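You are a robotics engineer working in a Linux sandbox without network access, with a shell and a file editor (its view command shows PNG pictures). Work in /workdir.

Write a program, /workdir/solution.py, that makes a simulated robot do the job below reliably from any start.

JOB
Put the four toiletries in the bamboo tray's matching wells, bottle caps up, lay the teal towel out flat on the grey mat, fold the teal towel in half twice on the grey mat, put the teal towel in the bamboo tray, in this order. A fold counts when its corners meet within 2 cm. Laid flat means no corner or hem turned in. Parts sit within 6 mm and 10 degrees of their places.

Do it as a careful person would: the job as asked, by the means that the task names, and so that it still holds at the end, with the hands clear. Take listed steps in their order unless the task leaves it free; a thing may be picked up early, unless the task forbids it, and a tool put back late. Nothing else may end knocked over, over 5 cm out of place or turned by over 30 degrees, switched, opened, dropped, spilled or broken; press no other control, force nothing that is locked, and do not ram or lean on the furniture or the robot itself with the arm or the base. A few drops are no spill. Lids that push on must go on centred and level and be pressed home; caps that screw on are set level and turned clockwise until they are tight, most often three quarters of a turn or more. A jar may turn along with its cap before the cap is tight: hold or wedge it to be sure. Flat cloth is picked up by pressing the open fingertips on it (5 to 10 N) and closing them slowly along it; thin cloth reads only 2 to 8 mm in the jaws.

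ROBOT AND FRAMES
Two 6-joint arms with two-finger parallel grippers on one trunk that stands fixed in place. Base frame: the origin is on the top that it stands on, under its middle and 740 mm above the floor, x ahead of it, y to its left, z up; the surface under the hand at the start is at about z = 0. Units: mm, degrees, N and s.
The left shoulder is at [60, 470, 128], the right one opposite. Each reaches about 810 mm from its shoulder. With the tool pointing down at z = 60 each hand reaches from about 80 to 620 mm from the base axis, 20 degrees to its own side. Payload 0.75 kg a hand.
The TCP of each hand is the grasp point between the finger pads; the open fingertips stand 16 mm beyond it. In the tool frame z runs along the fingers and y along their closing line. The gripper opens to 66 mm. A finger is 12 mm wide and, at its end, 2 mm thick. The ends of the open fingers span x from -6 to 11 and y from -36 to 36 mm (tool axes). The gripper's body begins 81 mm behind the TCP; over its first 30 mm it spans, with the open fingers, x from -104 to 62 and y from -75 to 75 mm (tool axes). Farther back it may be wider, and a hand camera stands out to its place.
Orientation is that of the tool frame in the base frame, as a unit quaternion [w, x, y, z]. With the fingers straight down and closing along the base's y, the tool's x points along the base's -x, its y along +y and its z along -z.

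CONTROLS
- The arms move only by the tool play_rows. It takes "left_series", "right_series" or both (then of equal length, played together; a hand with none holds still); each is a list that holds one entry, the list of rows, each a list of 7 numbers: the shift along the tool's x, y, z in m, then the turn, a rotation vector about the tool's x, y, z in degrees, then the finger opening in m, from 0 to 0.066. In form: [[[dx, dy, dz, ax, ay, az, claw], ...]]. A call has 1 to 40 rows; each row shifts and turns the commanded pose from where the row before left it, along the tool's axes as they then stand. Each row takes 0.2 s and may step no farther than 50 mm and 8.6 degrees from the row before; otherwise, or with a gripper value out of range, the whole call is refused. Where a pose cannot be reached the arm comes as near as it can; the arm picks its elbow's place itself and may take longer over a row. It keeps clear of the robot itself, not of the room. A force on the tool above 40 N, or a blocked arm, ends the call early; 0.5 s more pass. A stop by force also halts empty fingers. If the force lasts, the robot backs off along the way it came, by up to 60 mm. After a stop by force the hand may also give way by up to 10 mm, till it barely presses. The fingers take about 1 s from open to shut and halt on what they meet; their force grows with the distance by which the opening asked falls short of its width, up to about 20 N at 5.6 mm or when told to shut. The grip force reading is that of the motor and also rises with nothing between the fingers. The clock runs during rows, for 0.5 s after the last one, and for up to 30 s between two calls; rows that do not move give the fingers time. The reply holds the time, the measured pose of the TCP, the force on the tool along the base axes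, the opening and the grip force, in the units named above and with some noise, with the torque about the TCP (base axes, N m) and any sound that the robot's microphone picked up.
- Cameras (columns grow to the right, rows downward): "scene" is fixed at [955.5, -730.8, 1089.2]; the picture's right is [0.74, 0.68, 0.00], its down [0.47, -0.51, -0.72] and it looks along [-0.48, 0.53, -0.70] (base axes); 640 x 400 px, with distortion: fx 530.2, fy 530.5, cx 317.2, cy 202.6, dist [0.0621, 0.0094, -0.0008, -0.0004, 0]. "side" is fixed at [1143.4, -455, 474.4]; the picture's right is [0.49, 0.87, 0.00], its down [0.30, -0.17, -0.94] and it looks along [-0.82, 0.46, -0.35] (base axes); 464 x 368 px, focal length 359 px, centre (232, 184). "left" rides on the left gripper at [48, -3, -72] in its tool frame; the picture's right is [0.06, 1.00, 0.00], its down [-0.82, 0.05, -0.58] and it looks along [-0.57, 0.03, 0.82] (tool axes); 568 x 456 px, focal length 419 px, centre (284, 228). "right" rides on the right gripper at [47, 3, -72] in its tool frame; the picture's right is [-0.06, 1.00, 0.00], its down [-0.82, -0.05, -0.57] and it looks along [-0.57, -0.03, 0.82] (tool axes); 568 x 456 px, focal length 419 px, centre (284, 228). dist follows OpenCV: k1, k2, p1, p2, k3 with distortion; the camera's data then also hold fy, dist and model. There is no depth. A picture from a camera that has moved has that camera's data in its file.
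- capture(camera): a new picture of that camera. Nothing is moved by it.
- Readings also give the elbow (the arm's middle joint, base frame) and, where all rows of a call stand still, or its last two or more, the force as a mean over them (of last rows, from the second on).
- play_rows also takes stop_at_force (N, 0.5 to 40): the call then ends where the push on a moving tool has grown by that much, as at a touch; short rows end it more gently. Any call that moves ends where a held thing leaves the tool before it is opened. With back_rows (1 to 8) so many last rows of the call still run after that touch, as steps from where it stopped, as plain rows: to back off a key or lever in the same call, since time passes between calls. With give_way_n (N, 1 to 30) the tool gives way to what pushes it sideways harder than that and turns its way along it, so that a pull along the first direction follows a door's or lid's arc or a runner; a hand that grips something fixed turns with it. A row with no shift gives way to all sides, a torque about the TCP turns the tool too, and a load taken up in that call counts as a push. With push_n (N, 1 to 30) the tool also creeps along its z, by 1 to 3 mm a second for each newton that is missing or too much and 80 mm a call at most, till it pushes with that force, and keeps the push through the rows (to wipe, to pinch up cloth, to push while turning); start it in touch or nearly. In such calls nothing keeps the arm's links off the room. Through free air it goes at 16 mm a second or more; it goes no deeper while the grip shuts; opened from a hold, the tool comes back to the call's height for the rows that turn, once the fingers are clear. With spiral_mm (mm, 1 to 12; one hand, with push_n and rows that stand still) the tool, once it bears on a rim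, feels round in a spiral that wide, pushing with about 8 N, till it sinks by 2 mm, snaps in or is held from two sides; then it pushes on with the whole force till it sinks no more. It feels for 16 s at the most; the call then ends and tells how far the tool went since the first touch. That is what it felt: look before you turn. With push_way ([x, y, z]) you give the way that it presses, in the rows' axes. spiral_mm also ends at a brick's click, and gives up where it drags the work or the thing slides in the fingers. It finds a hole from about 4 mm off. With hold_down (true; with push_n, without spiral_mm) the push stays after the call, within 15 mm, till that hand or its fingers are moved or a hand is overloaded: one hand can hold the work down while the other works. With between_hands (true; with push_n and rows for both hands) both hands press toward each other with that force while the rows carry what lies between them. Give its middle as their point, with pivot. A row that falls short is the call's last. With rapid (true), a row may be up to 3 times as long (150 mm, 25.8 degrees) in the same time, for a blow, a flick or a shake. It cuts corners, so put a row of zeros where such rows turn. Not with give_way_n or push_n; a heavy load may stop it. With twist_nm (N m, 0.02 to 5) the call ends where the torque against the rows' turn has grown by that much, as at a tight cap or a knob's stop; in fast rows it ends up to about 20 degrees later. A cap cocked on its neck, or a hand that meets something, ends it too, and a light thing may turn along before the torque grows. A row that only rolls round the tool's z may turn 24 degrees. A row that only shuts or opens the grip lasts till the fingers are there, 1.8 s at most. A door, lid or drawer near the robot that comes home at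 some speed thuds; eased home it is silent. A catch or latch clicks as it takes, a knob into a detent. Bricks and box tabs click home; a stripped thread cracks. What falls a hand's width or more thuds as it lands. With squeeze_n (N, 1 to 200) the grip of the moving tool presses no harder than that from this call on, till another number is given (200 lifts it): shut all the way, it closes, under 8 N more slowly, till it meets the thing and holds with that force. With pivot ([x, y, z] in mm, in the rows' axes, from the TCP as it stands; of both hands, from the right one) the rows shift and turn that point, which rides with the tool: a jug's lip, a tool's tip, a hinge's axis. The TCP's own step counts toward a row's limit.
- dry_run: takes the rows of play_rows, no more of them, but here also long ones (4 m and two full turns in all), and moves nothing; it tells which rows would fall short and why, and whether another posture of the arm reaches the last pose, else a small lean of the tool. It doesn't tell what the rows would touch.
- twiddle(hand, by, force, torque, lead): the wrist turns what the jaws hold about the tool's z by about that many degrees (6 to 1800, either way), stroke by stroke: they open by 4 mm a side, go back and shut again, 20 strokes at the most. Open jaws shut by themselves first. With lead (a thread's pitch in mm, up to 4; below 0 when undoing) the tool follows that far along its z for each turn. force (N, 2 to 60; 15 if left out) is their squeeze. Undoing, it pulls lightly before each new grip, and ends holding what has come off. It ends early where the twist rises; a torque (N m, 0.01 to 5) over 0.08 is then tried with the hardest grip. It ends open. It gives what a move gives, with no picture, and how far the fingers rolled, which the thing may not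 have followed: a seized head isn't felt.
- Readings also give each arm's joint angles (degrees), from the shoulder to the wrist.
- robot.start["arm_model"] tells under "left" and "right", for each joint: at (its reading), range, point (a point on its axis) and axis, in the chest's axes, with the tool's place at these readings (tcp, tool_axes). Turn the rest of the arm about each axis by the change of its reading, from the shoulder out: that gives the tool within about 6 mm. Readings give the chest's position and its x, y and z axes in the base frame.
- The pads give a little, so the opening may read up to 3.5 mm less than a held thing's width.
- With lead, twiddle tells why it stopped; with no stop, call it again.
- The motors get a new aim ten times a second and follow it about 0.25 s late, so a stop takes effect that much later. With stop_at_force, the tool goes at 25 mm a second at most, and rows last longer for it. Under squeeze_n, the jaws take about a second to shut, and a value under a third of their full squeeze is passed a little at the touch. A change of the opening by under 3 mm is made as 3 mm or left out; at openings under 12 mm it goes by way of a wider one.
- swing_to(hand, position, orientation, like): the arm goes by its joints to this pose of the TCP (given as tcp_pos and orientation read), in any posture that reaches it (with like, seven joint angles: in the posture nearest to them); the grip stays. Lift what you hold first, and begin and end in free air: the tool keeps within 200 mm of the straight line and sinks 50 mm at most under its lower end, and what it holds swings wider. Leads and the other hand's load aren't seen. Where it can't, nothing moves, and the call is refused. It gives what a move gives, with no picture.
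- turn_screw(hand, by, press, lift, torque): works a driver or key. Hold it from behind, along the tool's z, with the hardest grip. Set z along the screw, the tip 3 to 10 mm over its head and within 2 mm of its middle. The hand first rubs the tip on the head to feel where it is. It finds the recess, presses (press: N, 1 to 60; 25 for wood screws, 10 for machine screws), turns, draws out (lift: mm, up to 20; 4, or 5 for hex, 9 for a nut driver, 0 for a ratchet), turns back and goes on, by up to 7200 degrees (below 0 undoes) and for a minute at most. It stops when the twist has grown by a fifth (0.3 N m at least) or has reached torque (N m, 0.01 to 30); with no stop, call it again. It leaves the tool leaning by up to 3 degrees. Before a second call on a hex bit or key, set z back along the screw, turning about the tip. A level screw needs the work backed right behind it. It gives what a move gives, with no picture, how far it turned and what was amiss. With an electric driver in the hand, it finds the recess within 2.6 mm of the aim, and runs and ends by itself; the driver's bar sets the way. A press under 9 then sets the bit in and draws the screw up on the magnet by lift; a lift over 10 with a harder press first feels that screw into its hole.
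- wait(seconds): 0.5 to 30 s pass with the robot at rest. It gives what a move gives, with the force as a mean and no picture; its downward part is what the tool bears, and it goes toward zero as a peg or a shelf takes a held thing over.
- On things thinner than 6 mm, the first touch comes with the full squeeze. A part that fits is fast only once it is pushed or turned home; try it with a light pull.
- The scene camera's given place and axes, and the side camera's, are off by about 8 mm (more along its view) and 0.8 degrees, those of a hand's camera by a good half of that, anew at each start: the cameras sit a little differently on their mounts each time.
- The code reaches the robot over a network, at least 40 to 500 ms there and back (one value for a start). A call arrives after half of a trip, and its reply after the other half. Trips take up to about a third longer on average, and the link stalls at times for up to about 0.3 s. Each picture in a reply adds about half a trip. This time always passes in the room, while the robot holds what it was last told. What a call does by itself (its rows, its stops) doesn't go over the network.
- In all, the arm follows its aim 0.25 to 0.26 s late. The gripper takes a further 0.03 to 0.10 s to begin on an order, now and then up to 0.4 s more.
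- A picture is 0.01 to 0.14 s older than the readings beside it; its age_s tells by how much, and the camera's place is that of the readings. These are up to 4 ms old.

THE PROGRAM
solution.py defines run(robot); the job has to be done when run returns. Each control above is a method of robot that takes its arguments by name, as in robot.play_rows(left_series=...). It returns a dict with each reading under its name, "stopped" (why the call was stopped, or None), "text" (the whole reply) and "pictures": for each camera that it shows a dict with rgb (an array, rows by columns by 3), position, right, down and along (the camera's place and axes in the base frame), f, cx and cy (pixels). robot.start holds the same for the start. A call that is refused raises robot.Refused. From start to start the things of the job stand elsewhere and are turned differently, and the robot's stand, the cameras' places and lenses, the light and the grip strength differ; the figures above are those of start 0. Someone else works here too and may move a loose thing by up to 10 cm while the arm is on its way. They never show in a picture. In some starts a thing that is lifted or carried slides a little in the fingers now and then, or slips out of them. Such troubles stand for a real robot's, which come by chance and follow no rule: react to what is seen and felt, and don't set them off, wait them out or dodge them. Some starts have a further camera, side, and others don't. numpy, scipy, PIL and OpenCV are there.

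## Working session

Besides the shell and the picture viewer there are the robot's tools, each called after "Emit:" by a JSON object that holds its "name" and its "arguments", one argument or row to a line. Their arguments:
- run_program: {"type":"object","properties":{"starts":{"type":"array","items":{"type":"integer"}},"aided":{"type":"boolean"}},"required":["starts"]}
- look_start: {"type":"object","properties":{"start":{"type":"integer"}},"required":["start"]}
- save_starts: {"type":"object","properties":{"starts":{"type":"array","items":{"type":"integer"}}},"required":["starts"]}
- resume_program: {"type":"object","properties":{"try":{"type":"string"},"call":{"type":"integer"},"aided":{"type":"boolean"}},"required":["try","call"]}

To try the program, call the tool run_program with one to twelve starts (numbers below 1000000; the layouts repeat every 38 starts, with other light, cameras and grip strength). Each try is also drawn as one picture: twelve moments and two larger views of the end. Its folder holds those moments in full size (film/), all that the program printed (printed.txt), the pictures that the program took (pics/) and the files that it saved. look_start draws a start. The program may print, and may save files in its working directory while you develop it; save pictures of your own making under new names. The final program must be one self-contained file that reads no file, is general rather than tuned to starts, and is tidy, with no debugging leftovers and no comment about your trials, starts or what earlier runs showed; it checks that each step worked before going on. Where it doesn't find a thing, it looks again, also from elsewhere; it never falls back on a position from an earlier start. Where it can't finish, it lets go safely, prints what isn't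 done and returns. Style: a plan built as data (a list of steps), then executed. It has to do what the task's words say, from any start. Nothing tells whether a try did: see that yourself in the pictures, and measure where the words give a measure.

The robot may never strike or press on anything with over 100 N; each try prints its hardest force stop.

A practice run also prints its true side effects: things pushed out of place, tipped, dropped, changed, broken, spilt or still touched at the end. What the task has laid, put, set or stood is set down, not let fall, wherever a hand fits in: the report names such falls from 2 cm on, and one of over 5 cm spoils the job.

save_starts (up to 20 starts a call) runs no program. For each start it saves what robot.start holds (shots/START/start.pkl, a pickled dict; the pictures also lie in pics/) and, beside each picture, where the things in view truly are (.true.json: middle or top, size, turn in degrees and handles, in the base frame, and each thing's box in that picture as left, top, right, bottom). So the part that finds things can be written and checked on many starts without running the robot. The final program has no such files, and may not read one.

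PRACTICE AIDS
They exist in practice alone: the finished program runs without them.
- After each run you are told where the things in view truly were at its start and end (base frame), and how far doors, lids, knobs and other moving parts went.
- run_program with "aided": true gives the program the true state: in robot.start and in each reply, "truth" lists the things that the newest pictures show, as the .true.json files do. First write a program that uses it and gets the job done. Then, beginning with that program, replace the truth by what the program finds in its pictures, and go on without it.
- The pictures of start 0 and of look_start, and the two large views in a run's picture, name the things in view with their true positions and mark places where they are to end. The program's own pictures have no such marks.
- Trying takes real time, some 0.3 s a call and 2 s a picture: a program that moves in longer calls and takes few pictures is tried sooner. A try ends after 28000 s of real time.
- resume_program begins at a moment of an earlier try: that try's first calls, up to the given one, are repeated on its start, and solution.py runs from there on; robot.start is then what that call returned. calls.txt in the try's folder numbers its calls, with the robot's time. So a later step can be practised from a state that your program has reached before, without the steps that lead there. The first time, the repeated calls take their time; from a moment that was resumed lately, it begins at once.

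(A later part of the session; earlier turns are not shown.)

```bash
cd /workdir && cat dev/harness.py dev/exp_w1.py dev/build.py dev/looks.py dev/off.py dev/chk_towel.py
```

```text
import pickle as _pk, time as _tm, traceback as _tb
np.set_printoptions(precision=1,suppress=True,linewidth=200)
class Spy:
    def __init__(s,robot):
        s._r=robot; s.start=s.start0=robot.start; s.Refused=robot.Refused; s.n=0; s.truth=robot.start.get('truth'); s.t=0; s.t0=_tm.time()
        s.f=open('log.pkl','wb'); _pk.dump(('start',{},robot.start),s.f); s.dbg=open('dbg.txt','w'); s.rig=None
        globals()['SPY']=s
    def __getattr__(s,name):
        fn=getattr(s._r,name)
        def call(**kw):
            r=fn(**kw); s.n+=1; s.t=r.get('time_s',s.t); s.last=r
            if r.get('truth'): s.truth=r['truth']
            d={k:v for k,v in r.items() if k!='text'}
            if s.rig: d['state']=dict(errors={h:a.errors.copy() for h,a in s.rig.arms.items()},scene=s.rig.scene_error.copy(),cmd={h:a.command.copy() for h,a in s.rig.arms.items()})
            _pk.dump((name,kw,d),s.f); s.f.flush()
            if r['stopped']: dbg('STOP',r['stopped'])
            for k in r:
                if 'short' in k: dbg('SHORT',k,r[k])
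            return r
        return call
    def thing(s,name): return [t for t in s.truth if t['name']==name]
def dbg(*a):
    print(f'[{SPY.n} {SPY.t:.0f}s]',*a,file=SPY.dbg,flush=True)
def readlog(d):
    out=[]
    with open(d+'/log.pkl','rb') as f:
        while True:
            try: out.append(_pk.load(f))
            except EOFError: return out
def tw():
    t=SPY.thing('teal towel')
    return t[0] if t else None
def twc():
    t=tw(); return np.array(t['own_corners']) if t else None
def snap(g,cams=('scene',),note=''):
    vs=[g.look(c) for c in cams]; t=tw()
    dbg(note,'corners',t and t['own_corners'],'open',t and t.get('lies_open'),'top',t and t['top_z'])
    return vs
def st(g,h,note=''):
    a=g.arms[h]; r=SPY.last
    dbg(note,h,a.pose[:3,3],'gap',a.gap,'F',r.get(h+'_wrist_force'),'grip',r.get(h+'_grip_force'))
def keep(g,sv,name='state.pkl',**more):
    _pk.dump(dict(n=SPY.n,start=SPY.start0,errors={h:a.errors for h,a in g.arms.items()},scene=g.scene_error,cmd={h:a.command for h,a in g.arms.items()},opening={h:a.opening for h,a in g.arms.items()},mat=sv.mat_place,tray=sv.tray_place,more=more),open(name,'wb'))
    dbg('KEPT',name,'call',SPY.n)
class _R: pass
def restore(robot,path):
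    d=_pk.load(open(path,'rb')); f=_R(); f.start=d['start']; g=Rig(f); g.robot=robot; robot.rig=g; robot.start0=d['start']; robot.n=d['n']
    for h,a in g.arms.items(): a.errors=d['errors'][h]; a.command=d['cmd'][h]; a.opening=d['opening'][h]
    g.scene_error=d['scene']; g.take(robot.wait(seconds=0.5))
    sv=Survey.__new__(Survey); sv.rig=g; sv.views=[]; sv.mat_place=d['mat']; sv.tray_place=d['tray']
    return g,sv,d['more']

def note(*a):
    dbg(*[round(float(x),2) if isinstance(x,(float,np.floating)) else x for x in a])
def truth_note(o):
    t=tw()
    if not t: return ''
    return f"open {t['lies_open']} top {t['top_z']} own {np.array(t['own_corners']).astype(int).tolist()} seen {[(*c.point[:2].round().astype(int).tolist(),round(c.angle)) for c in o.corners()]}"
def run(robot):
    robot=Spy(robot); g=Rig(robot); robot.rig=g
    try:
        sv=survey_table(g); keep(g,sv,'cal.pkl'); T=Towel(g,sv)
        for k in range(3):
            try:
                T.lay_flat(); keep(g,sv,'flat.pkl'); break
            except Failed as f:
                dbg('FAILED',f); T.hands.put_down()
    except Exception: dbg(_tb.format_exc())
import glob,re
def source(notes=True):
    s=''.join(open(f).read() for f in sorted(glob.glob('/workdir/src/*.py'))).rstrip('\n')+'\n'
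    return s if notes else re.sub(r'(?m)^ *note\(.*\n','',s)
if __name__=='__main__':
    import sys
    s=source(False)
    if len(sys.argv)>1:
        s=source()+'\n\n'+open('/workdir/dev/harness.py').read()+'\n'+open(sys.argv[1]).read()
    open('/workdir/solution.py','w').write(s); open('/workdir/dev/sol.py','w').write(source()+'\n\ndef note(*a):\n    print(*a)\ndef truth_note(o):\n    return 0\n')
    compile(s,'solution.py','exec')
import sys; sys.path.insert(0,'/workdir/dev')
from chk_towel import *
def looks(run,first=22):
    out=[]
    for G in groups(run,first):
        if len(G)<2 or not any(v[1].camera=='scene' for v in G): continue
        vs=sorted([v[1] for v in G],key=lambda v:v.camera!='scene'); t=[towel_of(v[2]) for v in G if towel_of(v[2])]; t=t[0] if t else None
        try: o=Outline(vs)
        except Failed: o=None
        out.append((G[0][0],vs,o,t))
    return out
if __name__=='__main__':
    sel=sys.argv[1]; ims=[]; cols=int(sys.argv[2])
    for run in sys.argv[3:]:
        L=eval(f'looks(run)[{sel}]')
        ims+=[top(vs,o,t,f"{run[9:]} {i} {t and t['lies_open']}",lo=np.array([130,-570]),hi=np.array([630,270]),step=2.5) for i,vs,o,t in L]
    save('/workdir/view/a.png',mont(ims,cols,1.0))
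import sys,pickle,json,glob;sys.path.insert(0,'/workdir/dev')
import sol
from sol import *
from montage import mont,save,label
np.set_printoptions(precision=2,suppress=True,linewidth=200)
class Fake:
    def __init__(s,st): s.start=st
def start(n):
    st=pickle.load(open(f'/workdir/shots/{n}/start.pkl','rb')); th=json.load(open(f'/workdir/shots/{n}/pics/000_scene.true.json'))['things']
    return Rig(Fake(st)),st,th
def truth_of(th):
    m=[t for t in th if t['name']=='grey mat'][0]['top']; t=[t for t in th if 'tray' in t['name'] and 'centre' in t][0]['centre']
    return np.array(m),at_height(t,0)
def readlog(d):
    out=[]
    with open(d+'/log.pkl','rb') as f:
        while True:
            try: out.append(pickle.load(f))
            except EOFError: return out
KN={'boxed soap':'SOAP','toothpaste carton':'CARTON','little shampoo bottle':'BOTTLE'}
def views_of(run,first=0,cams=('left','right','scene')):
    """(call, View, truth, reply) for each capture; every View has its own rig."""
    L=readlog(run if '/' in run else '/workdir/runs/'+run); out=[]; st0=L[0][2]
    if not all(h in st0.get('pictures',{}) for h in HANDS):
        n0=run.split('start')[-1]; first_run=sorted(glob.glob(f'/workdir/runs/*_start{n0}/log.pkl'))
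        st0=next(s for s in (pickle.load(open(f,'rb'))[2] for f in first_run) if all(h in s.get('pictures',{}) for h in HANDS))
    for i,(n,kw,d) in enumerate(L):
        if 'left_orientation' in d: last=d
        if n=='capture' and i>=first and kw['camera'] in cams:
            g=Rig(Fake(st0)); g.take(last)
            if 'state' in d:
                for h in HANDS: g.arms[h].errors=d['state']['errors'][h]
                g.scene_error=d['state']['scene']
            out.append((i,View(g,kw['camera'],d['pictures'][kw['camera']]),d.get('truth'),d))
    return out
def things_of(truth):
    return [(Thing(getattr(sol,KN[t['name']]),flat_pose(*t['centre'][:2],t['yaw']+90)),t) for t in truth or [] if t['name'] in KN and 'centre' in t]
import sys,time; sys.path.insert(0,'/workdir/dev')
from off import *
def towel_of(t):
    x=[x for x in t or [] if 'towel' in x['name']]; return x[0] if x else None
def groups(run,first=0):
    out=[]
    for v in views_of(run,first):
        if out and v[0]-out[-1][-1][0]<=2 and np.allclose(v[1].rig.arms['left'].joints,out[-1][-1][1].rig.arms['left'].joints) and np.allclose(v[1].rig.arms['right'].joints,out[-1][-1][1].rig.arms['right'].joints): out[-1].append(v)
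        else: out.append([v])
    return out
LO,HI=np.array([100,-620]),np.array([680,520])
def top(views,o=None,t=None,txt='',lo=LO,hi=HI,step=2.0,z=2):
    ims=[]
    for v in views:
        ims.append(np.stack([v.top_view(np.where(v.fingers,np.nan,v.rgb[...,k]),lo,hi,step,z) for k in range(3)],-1))
    im=ims[0]
    for m in ims[1:]: im=np.where(np.isnan(im),m,im)
    im=np.ascontiguousarray(np.clip(np.nan_to_num(im)*1.3,0,255).astype(np.uint8)[::-1,::-1])
    def px(p): return (int(round(im.shape[1]-1-(p[1]-lo[1])/step)),int(round(im.shape[0]-1-(p[0]-lo[0])/step)))
    if o is not None:
        for p,s in zip(o.points,o.seen): cv2.circle(im,px(p),0,(255,255,0) if s else (255,0,255),-1)
        for c in o.corners():
            cv2.line(im,px(c.point),px(c.point+37*c.inward),(255,255,255) if c.square else (255,128,0),1)
    if t:
        for k,p in enumerate(t['own_corners']): cv2.circle(im,px(p),2,(255,0,0),-1); cv2.putText(im,str(k),px(p),0,0.45,(255,60,60),1)
    return label(im,txt)
if __name__=='__main__':
    ims=[]
    for run in sys.argv[1:]:
        for G in groups(run):
            if not any(v[1].camera=='scene' for v in G): continue
            vs=sorted([v[1] for v in G],key=lambda v:v.camera!='scene'); t=[towel_of(v[2]) for v in G if towel_of(v[2])]; t=t[0] if t else None
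            if not t or t['top_z']>90: continue
            t0=time.time(); o=Outline(vs); q,fl=o.quad()
            print(run,G[0][0],len(vs),'open',t['lies_open'],'area',round(o.area/280/410,3),'stray',round(fl,1),[(round(c.angle),round(c.blunt,1),round(min(length(np.array(t['own_corners'])[:,:2]-c.point[:2])))) for c in q],round(time.time()-t0,2))
            ims.append(top(vs,o,t,f'{run[:3]} {G[0][0]}',hi=np.array([640,300])))
    save('/workdir/view/a.png',mont(ims[:15],3,1.0))
```

```bash
cd /workdir && cat src/30_view.py src/40_survey.py src/50_things.py
```

```text
# ---------------------------------------------------------------- pictures

FINGER_PIECES = [np.array([[x, y, z] for z, xs, ys in piece for x in xs for y in ys], float) for piece in (
    [(16, (-2, 10), (0, 2)), (-24, (-8, 19), (0, 14)), (-52, (-13, 24), (0, 24))],
    [(-42, (-30, 24), (2, 45)), (-60, (-60, 24), (2, 45))])]


def box_points(low, high, step):
    """Points all over the faces of a box."""
    axes = [np.linspace(a, b, int(np.ceil((b - a) / step)) + 1) for a, b in zip(low, high)]
    points = np.stack(np.meshgrid(*axes), axis=-1).reshape(-1, 3)
    return points[np.any((points == low) | (points == high), axis=1)]


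def finger_pieces(gap):
    """The convex pieces of both fingers, in the tool frame."""
    return [(piece + [0, gap / 2, 0]) * [1, side, 1] for side in (-1, 1) for piece in FINGER_PIECES]


BODY_PIECES = [box_points([-104, -75, -111], [62, 75, -81], 19), box_points([26, -24, -100], [74, 24, -54], 16),
               box_points([-45, -45, -240], [45, 45, -111], 45)]


def limb_points(arm):
    """Clouds of points whose hulls hold an arm."""
    elbow, wrist, _ = arm.links(arm.joints)
    ball = box_points([-55] * 3, [55] * 3, 110)
    return [carry(arm.pose, piece) for piece in finger_pieces(arm.gap) + BODY_PIECES] + [np.r_[ball + elbow, ball + end] for end in (wrist, arm.shoulder)]


def given_camera_pose(picture):
    axes = np.column_stack([picture["right"], picture["down"], picture["along"]])
    return pose(Rotation.from_matrix(axes).as_matrix(), picture["position"])


def sample(image, pixels, order=1):
    return ndimage.map_coordinates(image, [pixels[..., 1], pixels[..., 0]], order=order, mode="nearest")


class View:
    """A picture without lens distortion, its colour measures and the way to its camera's true pose."""

    def __init__(self, rig, camera, picture):
        self.rig, self.camera = rig, camera
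        self.arm = rig.arms.get(camera)
        self.given_pose = given_camera_pose(picture)
        self.focal = np.array([picture["f"], picture.get("fy", picture["f"])])
        self.centre = np.array([picture["cx"], picture["cy"]]) - 0.5
        rgb = np.asarray(picture["rgb"], np.float32)
        if "dist" in picture:
            lens = np.array([[self.focal[0], 0, self.centre[0]], [0, self.focal[1], self.centre[1]], [0, 0, 1]])
            rgb = cv2.undistort(rgb, lens, np.asarray(picture["dist"], float))
        self.rgb = cv2.GaussianBlur(rgb, (0, 0), 0.7)
        red, green, blue = np.moveaxis(self.rgb, 2, 0)
        self.light = self.rgb.mean(axis=2)
        self.yellow = ((red + green) / 2 - blue) / (self.light + 10)
        self.red = (red - green) / (self.light + 10)
        self.size = np.array(self.light.shape[::-1])
        self.tones = np.stack([np.log(self.light + 10), 1.5 * self.yellow, 1.5 * self.red], axis=-1)
        self.paint = {"pink": (self.red > 0.18) & (self.yellow < 0.5 * self.red) & (self.light > 40),
                      "red": (self.red > 0.5) & (self.yellow > 0.4 * self.red) & (self.light > 20),
                      "green": (self.red < -0.25) & (self.yellow > -0.06) & (self.light > 20),
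                      "glossy": (self.red < 0.2) & (self.yellow > -0.15) & (self.light > 15),
                      "white": (np.abs(self.red) < 0.18) & (self.yellow < 0.16) & (self.light > 40)}
        self.limbs = [cloud for arm in rig.arms.values() if arm is not self.arm for cloud in limb_points(arm)]
        if self.arm:
            self.joints, self.gap = self.arm.joints.copy(), self.arm.gap

    def pose_with(self, errors):
        if self.arm:
            return self.arm.true_pose(self.joints, errors) @ self.arm.mount(errors)
        return self.given_pose @ nudge(errors)

    @property
    def pose(self):
        return self.pose_with(self.arm.errors if self.arm else self.rig.scene_error)

    def project(self, points, camera=None):
        local = carry(inverse(self.pose if camera is None else camera), points)
        return local[..., :2] / np.maximum(local[..., 2:], 1.0) * self.focal + self.centre

    def ground(self, pixels, z=0.0):
        """Where the rays of pixels meet the level z."""
        camera = self.pose
        flat = (np.asarray(pixels, float) - self.centre) / self.focal
        rays = np.concatenate([flat, np.ones_like(flat[..., :1])], axis=-1) @ camera[:3, :3].T
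        return camera[:3, 3] + rays * ((z - camera[2, 3]) / np.minimum(rays[..., 2:], -1e-3))

    def inside(self, pixels, margin=2):
        return np.all((pixels >= margin) & (pixels <= self.size - 1 - margin), axis=-1)

    def top_view(self, image, low, high, step, z=0.0):
        """A measure of this picture laid out on a level grid: rows run along x, columns along y; nan where unseen."""
        x, y = np.meshgrid(np.arange(low[0], high[0], step), np.arange(low[1], high[1], step), indexing="ij")
        pixels = self.project(np.stack([x, y, np.full_like(x, z, float)], axis=-1))
        return np.where(self.inside(pixels), sample(image, pixels), np.nan)

    def cover(self, clouds, margin=4):
        """True where the hulls of these clouds of points are in the picture."""
        mask = np.zeros(self.light.shape, np.uint8)
        for cloud in clouds:
            if carry(inverse(self.pose), cloud)[:, 2].min() > 5:
                cv2.fillConvexPoly(mask, cv2.convexHull(np.clip(self.project(cloud), -5000, 5000).round().astype(np.int32)), 1)
        return cv2.dilate(mask, np.ones((2 * margin + 1, 2 * margin + 1))) > 0

    def at(self, image, pixels):
        """The image's values at the nearest pixels."""
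        cells = np.clip(np.rint(pixels), 0, self.size - 1).astype(int)
        return image[cells[..., 1], cells[..., 0]]

    @cached_property
    def fingers(self):
        """True where the camera's own fingers hide the room."""
        mask = np.zeros(self.light.shape, np.uint8)
        if self.arm:
            for piece in finger_pieces(self.gap):
                corners = self.project(piece, self.arm.mount())
                cv2.fillConvexPoly(mask, cv2.convexHull(np.clip(corners, -5000, 5000).round().astype(np.int32)), 1)
        return cv2.dilate(mask, np.ones((9, 9))) > 0

    def find_edges(self, edges, camera, reach, test, hidden=None):
        """Seeks each edge point across its edge, up to reach pixels away, where test(inner, outer) holds.

        Gives the indices of the points found, their pixels and the edges' normals in the picture.
        """
        pixels = self.project(edges.points, camera)
        tangents = self.project(edges.points + 0.5 * edges.tangents, camera) - pixels
        outward = self.project(edges.points + 0.5 * edges.outward, camera) - pixels
        normals = unit(tangents[:, ::-1] * [1, -1])
        normals *= np.where(np.sum(normals * outward, axis=1) < 0, -1, 1)[:, None]
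        steps = np.arange(-reach - 3, reach + 3.01, 0.5)
        lines = pixels[:, None] + normals[:, None] * steps[None, :, None]
        usable = self.inside(lines, 1) & (carry(inverse(camera), edges.points)[:, 2:] > 20)
        if hidden is not None:
            usable &= sample(hidden.astype(np.uint8), lines, 0) == 0
        colours = np.stack([sample(image, lines) for image in (self.light, self.yellow, self.red)])
        count = len(steps) - 12
        inner, outer = (Colour(*colours[:, :, first:first + count]) for first in (1, 11))
        slope = (colours[0, :, 7:7 + count] - colours[0, :, 5:5 + count]) * np.sign(outer.light - inner.light)
        strength = slope * (test(inner, outer) & usable[:, :count] & usable[:, 12:])
        index, best = np.arange(len(pixels)), np.clip(np.argmax(strength, axis=1), 1, count - 2)
        before, peak, after = (slope[index, best + k] for k in (-1, 0, 1))
        found = (strength[index, best] > 3) & (peak >= np.maximum(before, after))
        offset = steps[best + 6] + 0.25 * (before - after) / np.minimum(before - 2 * peak + after, -1e-6)
        return index[found], (pixels + normals * offset[:, None])[found], normals[found]


@dataclass
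class Colour:
    light: np.ndarray
    yellow: np.ndarray
    red: np.ndarray


@dataclass
class Edges:
    """Points on the edges of a thing, each with its edge's direction and the way out."""
    points: np.ndarray
    tangents: np.ndarray
    outward: np.ndarray

    def __add__(self, other):
        return Edges(np.r_[self.points, other.points], np.r_[self.tangents, other.tangents], np.r_[self.outward, other.outward])

    def moved(self, frame):
        return Edges(carry(frame, self.points), self.tangents @ frame[:3, :3].T, self.outward @ frame[:3, :3].T)


def straight_edge(start, end, outward, step):
    start, end = np.array(start, float), np.array(end, float)
    count = max(2, int(length(end - start) / step))
    points = start + (end - start) * ((np.arange(count) + 0.5) / count)[:, None]
    return Edges(points, np.tile(unit(end - start), (count, 1)), np.tile(np.array(outward, float), (count, 1)))


def rectangle_edges(centre, size, step):
    corners = np.add(centre, np.array([[-1, -1, 0], [1, -1, 0], [1, 1, 0], [-1, 1, 0]]) * [size[0] / 2, size[1] / 2, 0])
    sides = [straight_edge(a, b, np.cross(unit(b - a), UP), step) for a, b in zip(corners, np.roll(corners, -1, axis=0))]
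    return sum(sides[1:], sides[0])


def circle_edges(centre, radius, count=24):
    outward = np.array([along(angle) for angle in np.arange(count) * 360 / count])
    return Edges(centre + radius * outward, np.cross(UP, outward), outward)


# ---------------------------------------------------------------- the mat, the tray and the arms' errors

MAT_SIZE = np.array([340.0, 470.0])
TRAY_HALF, TRAY_RIM, TRAY_FLOOR = 135.0, 24.0, 6.0
TOWEL_BAY, TOWEL_BAY_SIZE = np.array([0.0, 31.0, TRAY_RIM]), (258.0, 196.0)
BOTTLE_WELLS = [np.array([-102.5, -101.4, TRAY_RIM]), np.array([-45.2, -101.4, TRAY_RIM])]
CARTON_WELL = np.array([8.7, -101.3, TRAY_RIM])
SOAP_WELL = np.array([84.0, -101.5, TRAY_RIM])
MAT_EDGES = rectangle_edges([0, 0, 0], MAT_SIZE, 6)
TRAY_EDGES = (circle_edges(BOTTLE_WELLS[0], 17) + circle_edges(BOTTLE_WELLS[1], 17) + rectangle_edges(CARTON_WELL, (23, 43), 4)
              + rectangle_edges(SOAP_WELL, (67, 50), 5) + rectangle_edges(TOWEL_BAY, TOWEL_BAY_SIZE, 8))
CLOSE_TRAY_EDGES = (circle_edges(BOTTLE_WELLS[0], 17, 48) + circle_edges(BOTTLE_WELLS[1], 17, 48) + rectangle_edges(CARTON_WELL, (23, 43), 2)
                    + rectangle_edges(SOAP_WELL, (67, 50), 3) + rectangle_edges(TOWEL_BAY, TOWEL_BAY_SIZE, 5))
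FINGER_EDGES = (straight_edge([0.5, 33, 16], [8, 33, 16], [0, 0, 1], 1.2) + straight_edge([-1.8, 33, 14], [-6.7, 33, -16], [-1, 0, 0], 3)
                + straight_edge([0.5, -33, 16], [8, -33, 16], [0, 0, 1], 1.2) + straight_edge([-1.8, -33, 14], [-6.7, -33, -16], [-1, 0, 0], 3))
ARM_SPREAD = np.array([1.5, 1, 1, 3, 2, 2] + [3, 3, 3, 0.5, 0.5, 0.5] + [4, 4, 2, 0.3, 0.3, 0.3])
SCENE_SPREAD = np.array([8, 8, 12, 0.8, 0.8, 0.8])
TABLE_AREA = (100, -800), (800, 800)


def mat_border(inner, outer):
    return (outer.yellow - inner.yellow > 0.22) & (inner.red > -0.3) & (inner.light > 0.3 * outer.light) & (outer.light > 1.2 * inner.light)


def well_border(inner, outer):
    return (outer.yellow > 0.1) & (inner.yellow > 0.05) & (outer.light > 1.15 * inner.light)


def finger_border(inner, outer):
    return (inner.light < 60) & (outer.light > 1.6 * inner.light + 5)


def best_fit(view, measure, edges, z, yaws, width):
    """Place and yaw at which a measure rises the most from inside the edges to outside; also that mean rise."""
    step = 3.0
    top = view.top_view(measure, *TABLE_AREA, step, z)
    top = np.nan_to_num(top, nan=np.nanmedian(top)).astype(np.float32)
    half = int(length(edges.points[:, :2]).max() / step) + 5
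    best = (-np.inf, None)
    for yaw in yaws:
        turned = edges.moved(flat_pose(0, 0, yaw))
        pattern = np.zeros((2 * half + 1, 2 * half + 1), np.float32)
        for sign in (-1, 1):
            cells = ((turned.points + sign * width * turned.outward)[:, :2] / step).round().astype(int) + half
            np.add.at(pattern, tuple(cells.T), sign / len(cells))
        score = cv2.filter2D(top, -1, pattern, borderType=cv2.BORDER_REPLICATE)
        cell = np.unravel_index(score.argmax(), score.shape)
        best = max(best, (score[cell], [*(TABLE_AREA[0] + step * np.array(cell)), yaw]), key=lambda pair: pair[0])
    return np.array(best[1], float), best[0]


class Survey:
    """Finds the mat and the tray and, from their edges in all pictures together, the errors of arms and cameras."""

    def __init__(self, rig, scene):
        self.rig, self.views = rig, [scene]
        self.mat_place = best_fit(scene, np.clip(scene.yellow, -0.15, 0.25), MAT_EDGES, 0, range(-20, 21, 2), 7)[0]
        self.tray_place = np.zeros(3)
        self.adjust([8, 5, 3], with_tray=False)

    def find_tray(self, scene):
        wood = np.log(scene.light + 5) * (scene.yellow > 0.1)
        shade = np.where(wood > 0, wood - ndimage.gaussian_filter(wood, 6) / np.maximum(ndimage.gaussian_filter((wood > 0) * 1.0, 6), 0.01), 0)
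        self.tray_place = best_fit(scene, np.clip(shade, -0.3, 0.3), TRAY_EDGES, TRAY_RIM, range(-180, 180, 3), 4)[0]

    @property
    def mat(self):
        return flat_pose(*self.mat_place)

    @property
    def tray(self):
        return flat_pose(*self.tray_place)

    def matches(self, view, reach, with_tray):
        """Edge points found in a view, as (frame's name, points in that frame, pixels, normals)."""
        camera, hidden = view.pose, view.fingers
        found = []
        for name, edges, frame, test in [("mat", MAT_EDGES, self.mat, mat_border), ("tray", TRAY_EDGES, self.tray, well_border)][:1 + with_tray]:
            index, pixels, normals = view.find_edges(edges.moved(frame), camera, reach, test, hidden)
            found.append((name, edges.points[index], pixels, normals))
        if view.arm and view.gap > OPEN - 0.5:
            index, pixels, normals = view.find_edges(FINGER_EDGES, view.arm.mount(), 1.5 * reach, finger_border)
            found.append(("fingers", FINGER_EDGES.points[index], pixels, normals))
        return found

    def adjust(self, reaches, with_tray=True):
        """Matches edges and fits all errors in turn, seeking the edges ever nearer to where they are expected."""
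        arms = self.rig.arms
        spread = np.r_[ARM_SPREAD, ARM_SPREAD, SCENE_SPREAD, np.full(6, 1e3)]
        for reach in reaches:
            matched = [(view, self.matches(view, reach if view.arm else min(reach, 3 if self.views[1:] else 8), with_tray)) for view in self.views]

            def misfits(values):
                errors = {"left": values[:18], "right": values[18:36], "scene": values[36:42]}
                frames = {"mat": flat_pose(*values[42:45]), "tray": flat_pose(*values[45:])}
                result = []
                for view, found in matched:
                    camera = view.pose_with(errors[view.camera])
                    for name, points, pixels, normals in found:
                        if name == "fingers":
                            shown = view.project(points, view.arm.mount(errors[view.camera]))
                        else:
                            shown = view.project(carry(frames[name], points), camera)
                        result.append(np.sum((shown - pixels) * normals, axis=1))
                return np.concatenate(result)

            values = np.r_[arms["left"].errors, arms["right"].errors, self.rig.scene_error, self.mat_place, self.tray_place]
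            middle = np.r_[np.zeros(42), values[42:]]
            values, self.misfit, self.info = robust_fit(misfits, values, middle, spread, max(0.6, reach / 5))
            arms["left"].errors, arms["right"].errors, self.rig.scene_error, self.mat_place, self.tray_place = np.split(values, [18, 36, 42, 45])


def robust_fit(misfits, values, middle, spread, scale, rounds=2):
    """Gauss-Newton fit that discounts misfits beyond scale and holds the values near their middle."""
    for _ in range(rounds):
        base = misfits(values)
        slopes = np.column_stack([(misfits(values + 0.01 * axis) - base) / 0.01 for axis in np.eye(len(values))])
        step = np.zeros(len(values))
        for _ in range(8):
            weights = 1 / (1 + ((base + slopes @ step) / scale) ** 2) / (2 * scale) ** 2
            information = slopes.T @ (slopes * weights[:, None]) + np.diag(spread ** -2.0)
            step = -np.linalg.solve(information, slopes.T @ (weights * base) + (values - middle) / spread ** 2)
        values = values + step
    return values, misfits(values), information



# Where the hands look from: x and y from the mat's middle, height, yaw and lean.
HIGH_VIEWS = [{"left": (-120, 270, 280, -20, -15), "right": (-90, -170, 290, -45, -25)},
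              {"left": (-60, 340, 220, 60, -25), "right": (-60, -60, 220, 80, 10)}]
LOW_VIEWS = [{"left": (30, 230, 150, 90, 10), "right": (50, -240, 140, 90, 10)},
             {"left": (-170, 220, 140, 45, 10), "right": (-170, -140, 140, 90, -35)},
             {"left": (-170, 340, 140, -45, -35), "right": (-170, 40, 130, 45, 10)},
             {"left": (-60, 230, 140, -45, -15), "right": (-170, -140, 130, 0, 10)},
             {"left": (-170, 140, 130, -90, 10), "right": (-60, -160, 130, -45, 10)}]


def survey_table(rig):
    """Looks at the mat and the tray from many sides, first from high up, and fits all errors to what is seen."""
    survey = Survey(rig, View(rig, "scene", rig.robot.start["pictures"]["scene"]))
    for views, reaches in ((HIGH_VIEWS, [60, 30, 15]), (LOW_VIEWS, [30, 15])):
        for both in views:
            rig.move({hand: pose(pointing(yaw, lean), survey.mat[:3, 3] + [x, y, z]) for hand, (x, y, z, yaw, lean) in both.items()}, rest=1)
            survey.views += [rig.look(hand) for hand in HANDS]
        survey.adjust(reaches, with_tray=False)
        survey.find_tray(survey.views[0])
        survey.adjust([10, 5, 3, 3])
    return survey


# ---------------------------------------------------------------- toiletries: shapes and grasps

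def rounded_box(size, radius):
    """Points on the corners of a box with rounded edges that stands on the origin."""
    ball = np.array([along(yaw) * np.cos(tilt) + UP * np.sin(tilt) for yaw in range(0, 360, 30) for tilt in np.radians(range(-90, 91, 30))])
    corners = np.array(list(itertools.product((-1, 1), repeat=3))) * (np.array(size) / 2 - radius) + UP * size[2] / 2
    return (corners[:, None] + radius * ball).reshape(-1, 3)


def rings(*profile):
    return np.array([radius * along(yaw) + UP * z for radius, z in profile for yaw in range(0, 360, 10)])


@dataclass(frozen=True, eq=False)
class Kind:
    """A toiletry. Its own frame lies in the middle of its foot and has the tray's axes when it stands in its well."""
    name: str
    size: tuple
    parts: list  # convex parts, each in front of the next: (points, colours)
    badge: tuple  # the colour that gives it away, and how high that is
    wells: list
    floor: float
    grip_height: float
    grip_yaws: tuple
    round: bool = False


SOAP = Kind("soap", (62.0, 46.0, 22.0), [(rounded_box((62, 46, 22), 2.5), ["pink"])], ("pink", 18.0), [SOAP_WELL], 16.0, 11.0, (0, 180))
CARTON = Kind("toothpaste", (20.0, 40.0, 75.0), [(rounded_box((20, 40, 0.2), 0.1) + UP * 74.8, ["white"]),
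                                                  (rounded_box((20, 40, 75), 0.8), ["white", "red"])], ("red", 68.0),
              [CARTON_WELL], TRAY_FLOOR, 38.0, (0, 90, 180, 270))
BOTTLE = Kind("shampoo", (30.0, 30.0, 78.0), [(rings((9.6, 62.5), (9.6, 77.2), (8.8, 78)), ["white"]),
                                               (rings((14.5, 0), (15, 0.5), (15, 54.8), (10, 62.5)), ["glossy"])], ("green", 38.0),
              BOTTLE_WELLS, TRAY_FLOOR, 32.0, tuple(range(0, 360, 15)), round=True)
KINDS = (BOTTLE, SOAP, CARTON)
WALL_BEYOND_TRAY = 285.0
FINGER_ROOM = 9.0
FINGER_POINTS = np.array([piece[i] + share * (piece[j] - piece[i]) for piece in FINGER_PIECES for share in np.linspace(0, 1, 6)
                          for i in range(len(piece) - 4) for j in range(i // 4 * 4 + 4, i // 4 * 4 + 8)])
BODY_POINTS = np.concatenate(BODY_PIECES)


def hand_points(opening):
    """Points on the outside of a hand, in its tool frame."""
    finger = FINGER_POINTS + [0, opening / 2, 0]
    return np.r_[finger, finger * [1, -1, 1], BODY_POINTS]


@dataclass(eq=False)
class Thing:
    kind: Kind
    pose: np.ndarray

    @property
    def middle(self):
        return carry(self.pose, [0, 0, self.kind.size[2] / 2])

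    @property
    def upright(self):
        return self.pose[2, 2] > np.cos(np.radians(8))

    def resting(self, level=0.0):
        """The same thing, raised or lowered to touch a level."""
        lowest = min(carry(self.pose, points)[:, 2].min() for points, _ in self.kind.parts)
        return Thing(self.kind, shifted(self.pose, UP * (level - lowest)))

    def outline(self):
        """Points on its outside, in its own frame."""
        x, y, z = self.kind.size
        points = box_points([-x / 2, -y / 2, 0], [x / 2, y / 2, z], 10)
        if self.kind.round:
            points[:, :2] *= np.minimum(1, x / 2 / np.maximum(length(points[:, :2]), 1))[:, None]
        return points

    def distance(self, points):
        half = np.array(self.kind.size) / 2
        local = np.abs(carry(inverse(self.pose), points) - [0, 0, half[2]])
        if self.kind.round:
            local[..., 0], local[..., 1] = length(local[..., :2]), 0
        return length(np.maximum(local - half, 0)) + np.minimum((local - half).max(axis=-1), 0)

    def width(self, tool):
        """Its width along a tool's closing line."""
        line = np.abs(self.pose[:3, :3].T @ tool[:3, 1])
        return self.kind.size[0] + line[2] * self.kind.size[2] / 2 if self.kind.round else float(line @ self.kind.size)


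def clearance(points, things, tray):
    """The least distance of points from the things, the tray and the wall; negative under the table's top."""
    local = carry(inverse(tray), points)
    over_rim = np.maximum(local[:, 2] - TRAY_RIM, 0)
    outside = length(np.maximum(np.abs(local[:, :2]) - TRAY_HALF, 0))
    in_bay = np.maximum(np.min(np.array(TOWEL_BAY_SIZE) / 2 - np.abs(local[:, :2] - TOWEL_BAY[:2]), axis=1), 0)
    over_floor = local[:, 2] - TRAY_FLOOR * (outside == 0)
    return min([np.hypot(outside + in_bay, over_rim).min(), 3 * over_floor.min(), tray[1, 3] + WALL_BEYOND_TRAY - points[:, 1].max()]
               + [thing.distance(points).min() for thing in things])
```

```bash
cd /workdir && for s in 28 49 47; do echo == $s; cut -c1-260 runs/025_start$s/dbg.txt | grep -v pressed | head -50; done; python3 dev/build.py dev/exp_w1.py; python3 dev/looks.py 0:6 6 runs/025_start28 runs/025_start49 runs/025_start47 2>&1 | tail -3
```

```text
== 28
[21 24s] KEPT cal.pkl call 21
[26 30s] look open 0.33 top 68.0 own [[363, -382, 3], [259, -434, 17], [321, -210, 4], [477, -330, 3]] seen [(280, -198, 76), (476, -331, 90), (231, -351, 100), (430, -407, 101), (342, -440, 127), (278, -415, 144), (263, -375, 154), (265, -408, 165)]
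[26 30s] flat? [130.3 204.  108.5 221.4] 69.47 [141, 163, 140, 82] [0.  0.  0.2 1.6] 0.32
[26 30s] pinch right [ 438. -326.    0.] [ 0.  0. -1.] 0
[33 45s] gaps 3.9
[40 61s] look open 0.53 top 39.0 own [[568, -184, 4], [413, -74, 3], [508, -286, 11], [396, -531, 37]] seen [(567, -182, 92), (409, -69, 93), (283, -197, 95)]
[40 61s] tail [409. -69.   0.] 93.08 421.72
[40 61s] pinch left [ 408. -107.    0.] [-0.  -0.5 -0.9] 180
[47 76s] gaps 3.6
[56 93s] look open 0.45 top 39.0 own [[446, 97, 3], [509, 202, 33], [424, -8, 8], [521, -253, 15]] seen [(516, -242, 48), (363, 148, 100)]
[56 93s] FAILED no second corner of the towel shows
[63 102s] look open 0.52 top 29.0 own [[445, 98, 3], [513, 228, 5], [424, -8, 8], [521, -253, 15]] seen [(516, -242, 47), (513, 230, 85), (579, 124, 115), (366, 114, 120)]
[63 102s] flat? [308.1 147.3 428.9 101.9] 72.75 [156, 51, 166, 177] [2.6 0.1 1.2 0. ] 0.5
[63 102s] pinch right [403. 103.   0.] [ 0.6  0.1 -0.8] 210
[68 113s] STOP stopped in row 5 (right hand): the held thing left the tool; the commanded pose is now the measured one
[71 116s] gaps 7.3
[78 131s] look open 0.34 top 54.0 own [[387, -468, 15], [365, -362, 7], [477, -120, 5], [339, -201, 3]] seen [(469, -116, 50), (359, -147, 96), (334, -204, 163)]
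[78 131s] tail [ 468.8 -116.2    0. ] 50.0 380.56
[80 134s] pinch right [ 457. -152.    0.] [ 0.  0. -1.] 0
[87 147s] gaps 5.0
[94 162s] look open 0.4 top 63.0 own [[432, -97, 3], [255, -171, 3], [390, -519, 42], [399, -248, 13]] seen [(429, -92, 30), (248, -183, 97), (464, -252, 128)]
[94 162s] tail [428.8 -92.    0. ] 29.88 399.02
[96 166s] pinch right [ 435. -129.    0.] [ 0.  0. -1.] 0
[101 178s] STOP stopped in row 5 (right hand): the held thing left the tool; the commanded pose is now the measured one
[104 187s] gaps 7.3
[111 202s] look open 0.35 top 56.0 own [[402, -515, 38], [368, -370, 3], [364, -132, 31], [440, -170, 16]] seen [(350, -100, 115), (452, -200, 125)]
[111 202s] tail [ 349.5 -100.2    0. ] 114.94 391.78
[113 206s] pinch left [ 384. -116.    0.] [ 0.5 -0.2 -0.9] 180
[118 215s] STOP stopped in row 3 (left hand): the held thing left the tool; the commanded pose is now the measured one
[122 220s] gaps 2.8
[122 220s] Traceback (most recent call last):
  File "solution.py", line 1744, in run
    T.lay_flat(); keep(g,sv,'flat.pkl'); break
    ~~~~~~~~~~^^
  File "solution.py", line 1600, in lay_flat
    self.open_up(outline)
    ~~~~~~~~~~~~^^^^^^^^^
  File "solution.py", line 1667, in open_up
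    self.hands.lead({hand: [(at_height((self.arms[hand].tip[:3, 3] + way[0][0]) / 2, 190), way[0][1]), way[0]] for hand, way in stations.items()})
    ~~~~~~~~~~~~~~~^^^^^^^^^^^^^^^^^^^^^^^^^^^^^^^^^^^^^^^^^^^^^^^^^^^^^^^^^^^^^^^^^^^^^^^^^^^^^^^^^^^^^^^^^^^^^^^^^^^^^^^^^^^^^^^^^^^^^^^^^^^^^^^
  File "solution.py", line 1521, in lead
    self.move({hand: [self.tool_at(hand, station, self.holds[hand]) for station in way] for hand, way in stations.items()}, speed=speed, rest=1)
                                                  ~~~~~~~~~~^^^^^^
KeyError: 'right'

== 49
[21 34s] KEPT cal.pkl call 21
[26 41s] look open 0.31 top 68.0 own [[429, -487, 3], [353, -562, 14], [361, -335, 3], [542, -417, 3]] seen [(351, -564, 76), (540, -422, 89), (354, -341, 98), (284, -463, 105)]
[26 41s] flat? [151.7 166.5 162.9 200.9] 50.58 [100, 158, 88, 100] [7.4 0.1 4.1 2.9] 0.3
[26 41s] pinch right [ 502. -424.    0.] [ 0.  0. -1.] 0
[33 58s] gaps 4.2
[40 76s] look open 0.55 top 38.0 own [[529, -193, 8], [311, -48, 3], [511, -267, 3], [395, -512, 4]] seen [(531, -199, 77), (312, -50, 89), (511, -271, 91), (244, -155, 96)]
[40 76s] tail [312.1 -49.7   0. ] 89.03 450.98
[40 76s] pinch left [318. -87.   0.] [ 0.  -0.1 -1. ] 180
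[47 94s] gaps 4.3
[56 114s] look open 0.53 top 35.0 own [[296, -8, 3], [503, 128, 14], [318, -172, 3], [511, -351, 25]] seen [(513, -344, 58), (293, -8, 92), (318, -174, 93)]
[56 114s] pinch right [ 356. -171.    0.] [ 0.  0. -1.] 180
[63 130s] gaps 5.5
[63 130s] spread -1
[73 150s] look open 0.4 top 44.0 own [[348, -124, 4], [177, 71, 4], [203, -280, 22], [461, -263, 26]] seen [(458, -261, 51), (204, -284, 68), (179, 14, 79), (178, 66, 80)]
[73 150s] flat? [348.3 252.6 317.5 122.4] 30.77 [74, 55, 162, 67] [ 1.7  4.   1.2 11.6] 0.4
[73 150s] pinch right [201.  46.   0.] [ 0.  0. -1.] 180
[80 165s] gaps 0.0
[80 165s] FAILED the right hand has no hold on the towel
[87 172s] look open 0.4 top 44.0 own [[348, -124, 4], [177, 71, 4], [203, -280, 22], [461, -263, 26]] seen [(452, -261, 48), (204, -284, 68), (179, 66, 79), (179, 21, 111)]
[87 172s] flat? [347.2 253.4 320.6 120.6] 34.28 [74, 53, 162, 67] [ 1.7  4.9  1.6 12. ] 0.39
[87 172s] pinch right [ 229. -256.    0.] [ 0.  0. -1.] 180
[94 189s] gaps 4.9
[101 206s] look open 0.33 top 58.0 own [[378, -317, 8], [392, -195, 3], [402, -522, 58], [405, -425, 3]] seen [(384, -140, 51)]
[101 206s] tail [ 383.5 -140.     0. ] 50.72 352.86
[103 211s] pinch right [ 374. -177.    0.] [ 0.  0. -1.] 0
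[108 221s] STOP stopped in row 2 (right hand): the held thing left the tool; the commanded pose is now the measured one
[112 228s] gaps 11.8
[119 246s] look open 0.32 top 49.0 own [[407, -346, 33], [414, -482, 13], [351, -146, 3], [432, -138, 15]] seen [(350, -150, 86), (490, -167, 100), (302, -286, 112), (439, -141, 129)]
[119 246s] tail [ 438.9 -141.3    0. ] 129.49 351.45
[121 251s] pinch right [ 440. -179.    0.] [ 0.  0. -1.] 0
[126 266s] STOP stopped in row 3 (right hand): the held thing left the tool; the commanded pose is now the measured one
[130 272s] gaps 4.5
[137 289s] look open 0.33 top 44.0 own [[402, -113, 9], [378, -148, 3], [362, -382, 4], [397, -392, 7]] seen [(396, -118, 48), (302, -168, 118)]
[137 289s] tail [ 396.3 -118.     0. ] 48.15 373.87
[139 295s] pinch left [ 394. -156.    0.] [ 0.1 -0.6 -0.8] 195
[144 307s] STOP stopped in row 5 (left hand): the held thing left the tool; the commanded pose is now the measured one
[146 310s] gaps 6.2
[146 310s] Traceback (most recent call last):
  File "solution.py", line 1744, in run
    T.lay_flat(); keep(g,sv,'flat.pkl'); break
    ~~~~~~~~~~^^
  File "solution.py", line 1600, in lay_flat
    self.open_up(outline)
    ~~~~~~~~~~~~^^^^^^^^^
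  File "solution.py", line 1667, in open_up
    self.hands.lead({hand: [(at_height((self.arms[hand].tip[:3, 3] + way[0][0]) / 2, 190), way[0][1]), way[0]] for hand, way in stations.items()})
    ~~~~~~~~~~~~~~~^^^^^^^^^^^^^^^^^^^^^^^^^^^^^^^^^^^^^^^^^^^^^^^^^^^^^^^^^^^^^^^^^^^^^^^^^^^^^^^^^^^^^^^^^^^^^^^^^^^^^^^^^^^^^^^^^^^^^^^^^^^^^^^
  File "solution.py", line 1521, in lead
    self.move({hand: [self.tool_at(hand, station, self.holds[hand]) for station in way] for hand, way in stations.items()}, speed=speed, rest=1)
                                                  ~~~~~~~~~~^^^^^^
== 47
[21 24s] KEPT cal.pkl call 21
[26 30s] look open 0.3 top 67.0 own [[444, -400, 3], [343, -438, 13], [443, -229, 3], [545, -376, 4]] seen [(341, -431, 85), (539, -375, 112)]
[26 30s] flat? [104.8 195.6 123.6 184.6] 59.57 [134, 124, 142, 140] [0.  0.  1.4 0. ] 0.3
[26 30s] pinch right [ 375. -414.    0.] [ 0.  0. -1.] 180
[33 43s] gaps 10.8
[40 58s] look open 0.31 top 59.0 own [[364, -397, 12], [367, -540, 35], [383, -279, 3], [407, -220, 5]] seen [(465, -226, 105), (314, -249, 114)]
[40 58s] tail [ 464.9 -226.3    0. ] 104.95 271.86
[42 62s] pinch right [ 428. -235.    0.] [ 0.  0. -1.] 0
[49 79s] gaps 8.8
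[56 95s] look open 0.42 top 48.0 own [[507, -227, 48], [442, -144, 3], [404, -334, 20], [432, -471, 22]] seen [(443, -146, 87), (523, -237, 104), (288, -385, 112)]
[56 95s] tail [ 443. -146.    0.] 86.55 353.93
[58 100s] pinch right [ 442. -184.    0.] [ 0.  0. -1.] 0
[65 116s] gaps 4.4
[72 132s] look open 0.44 top 37.0 own [[431, -282, 3], [418, -518, 20], [493, -114, 3], [365, -192, 3]] seen [(495, -115, 88), (323, -121, 135), (301, -152, 151)]
[72 132s] tail [ 495.5 -114.9    0. ] 88.14 380.51
[74 136s] FAILED the left hand cannot take the towel at [ 465. -137.    0.]
[79 140s] look open 0.45 top 35.0 own [[431, -281, 3], [418, -518, 11], [493, -114, 3], [365, -192, 3]] seen [(406, -518, 17), (496, -114, 86), (498, -288, 131), (323, -121, 131), (301, -161, 156)]
[79 140s] flat? [396.   14.2 411.  182.4] 40.33 [36, 61, 86, 116] [8.  0.  4.7 1. ] 0.44
[79 140s] pinch right [ 465. -137.    0.] [ 0.  0. -1.] 0
[86 155s] gaps 4.3
[93 170s] look open 0.3 top 63.0 own [[376, -67, 3], [403, -132, 19], [404, -514, 47], [408, -255, 63]] seen [(319, -115, 88), (378, -69, 100), (467, -179, 103), (332, -171, 157)]
[93 170s] tail [377.7 -69.2   0. ] 99.92 417.27
[93 170s] pinch left [ 375. -107.    0.] [-0.  -0.4 -0.9] 180
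[100 184s] gaps 4.2
[109 202s] look open 0.41 top 43.0 own [[510, 162, 39], [379, 57, 5], [502, -281, 24], [496, -40, 5]] seen [(504, -273, 57)]
[109 202s] FAILED no second corner of the towel shows
[116 210s] look open 0.42 top 43.0 own [[494, 173, 33], [379, 57, 3], [502, -281, 24], [496, -40, 5]] seen [(494, 159, 52), (504, -273, 58), (339, 68, 117), (495, -59, 135), (328, -45, 139)]
[116 210s] flat? [279.2 119.5 426.6 176.9] 42.01 [167, 52, 56, 118] [ 1.  12.1  1.1  0.1] 0.4
[116 210s] pinch right [373.  50.   0.] [ 0.3 -0.1 -0.9] 195
[123 224s] gaps 6.8
[130 238s] look open 0.39 top 50.0 own [[391, -325, 3], [403, -481, 19], [419, -137, 45], [460, -118, 3]] seen [(324, -189, 93), (453, -107, 108)]
[130 238s] tail [ 452.9 -107.5    0. ] 107.57 383.16
[132 242s] pinch right [ 446. -145.    0.] [ 0.  0. -1.] 0
[139 259s] STOP stopped in row 3 (right hand): the held thing left the tool; the commanded pose is now the measured one
[139 259s] FAILED stopped in row 3 (right hand): the held thing left the tool; the commanded pose is now the measured one
```

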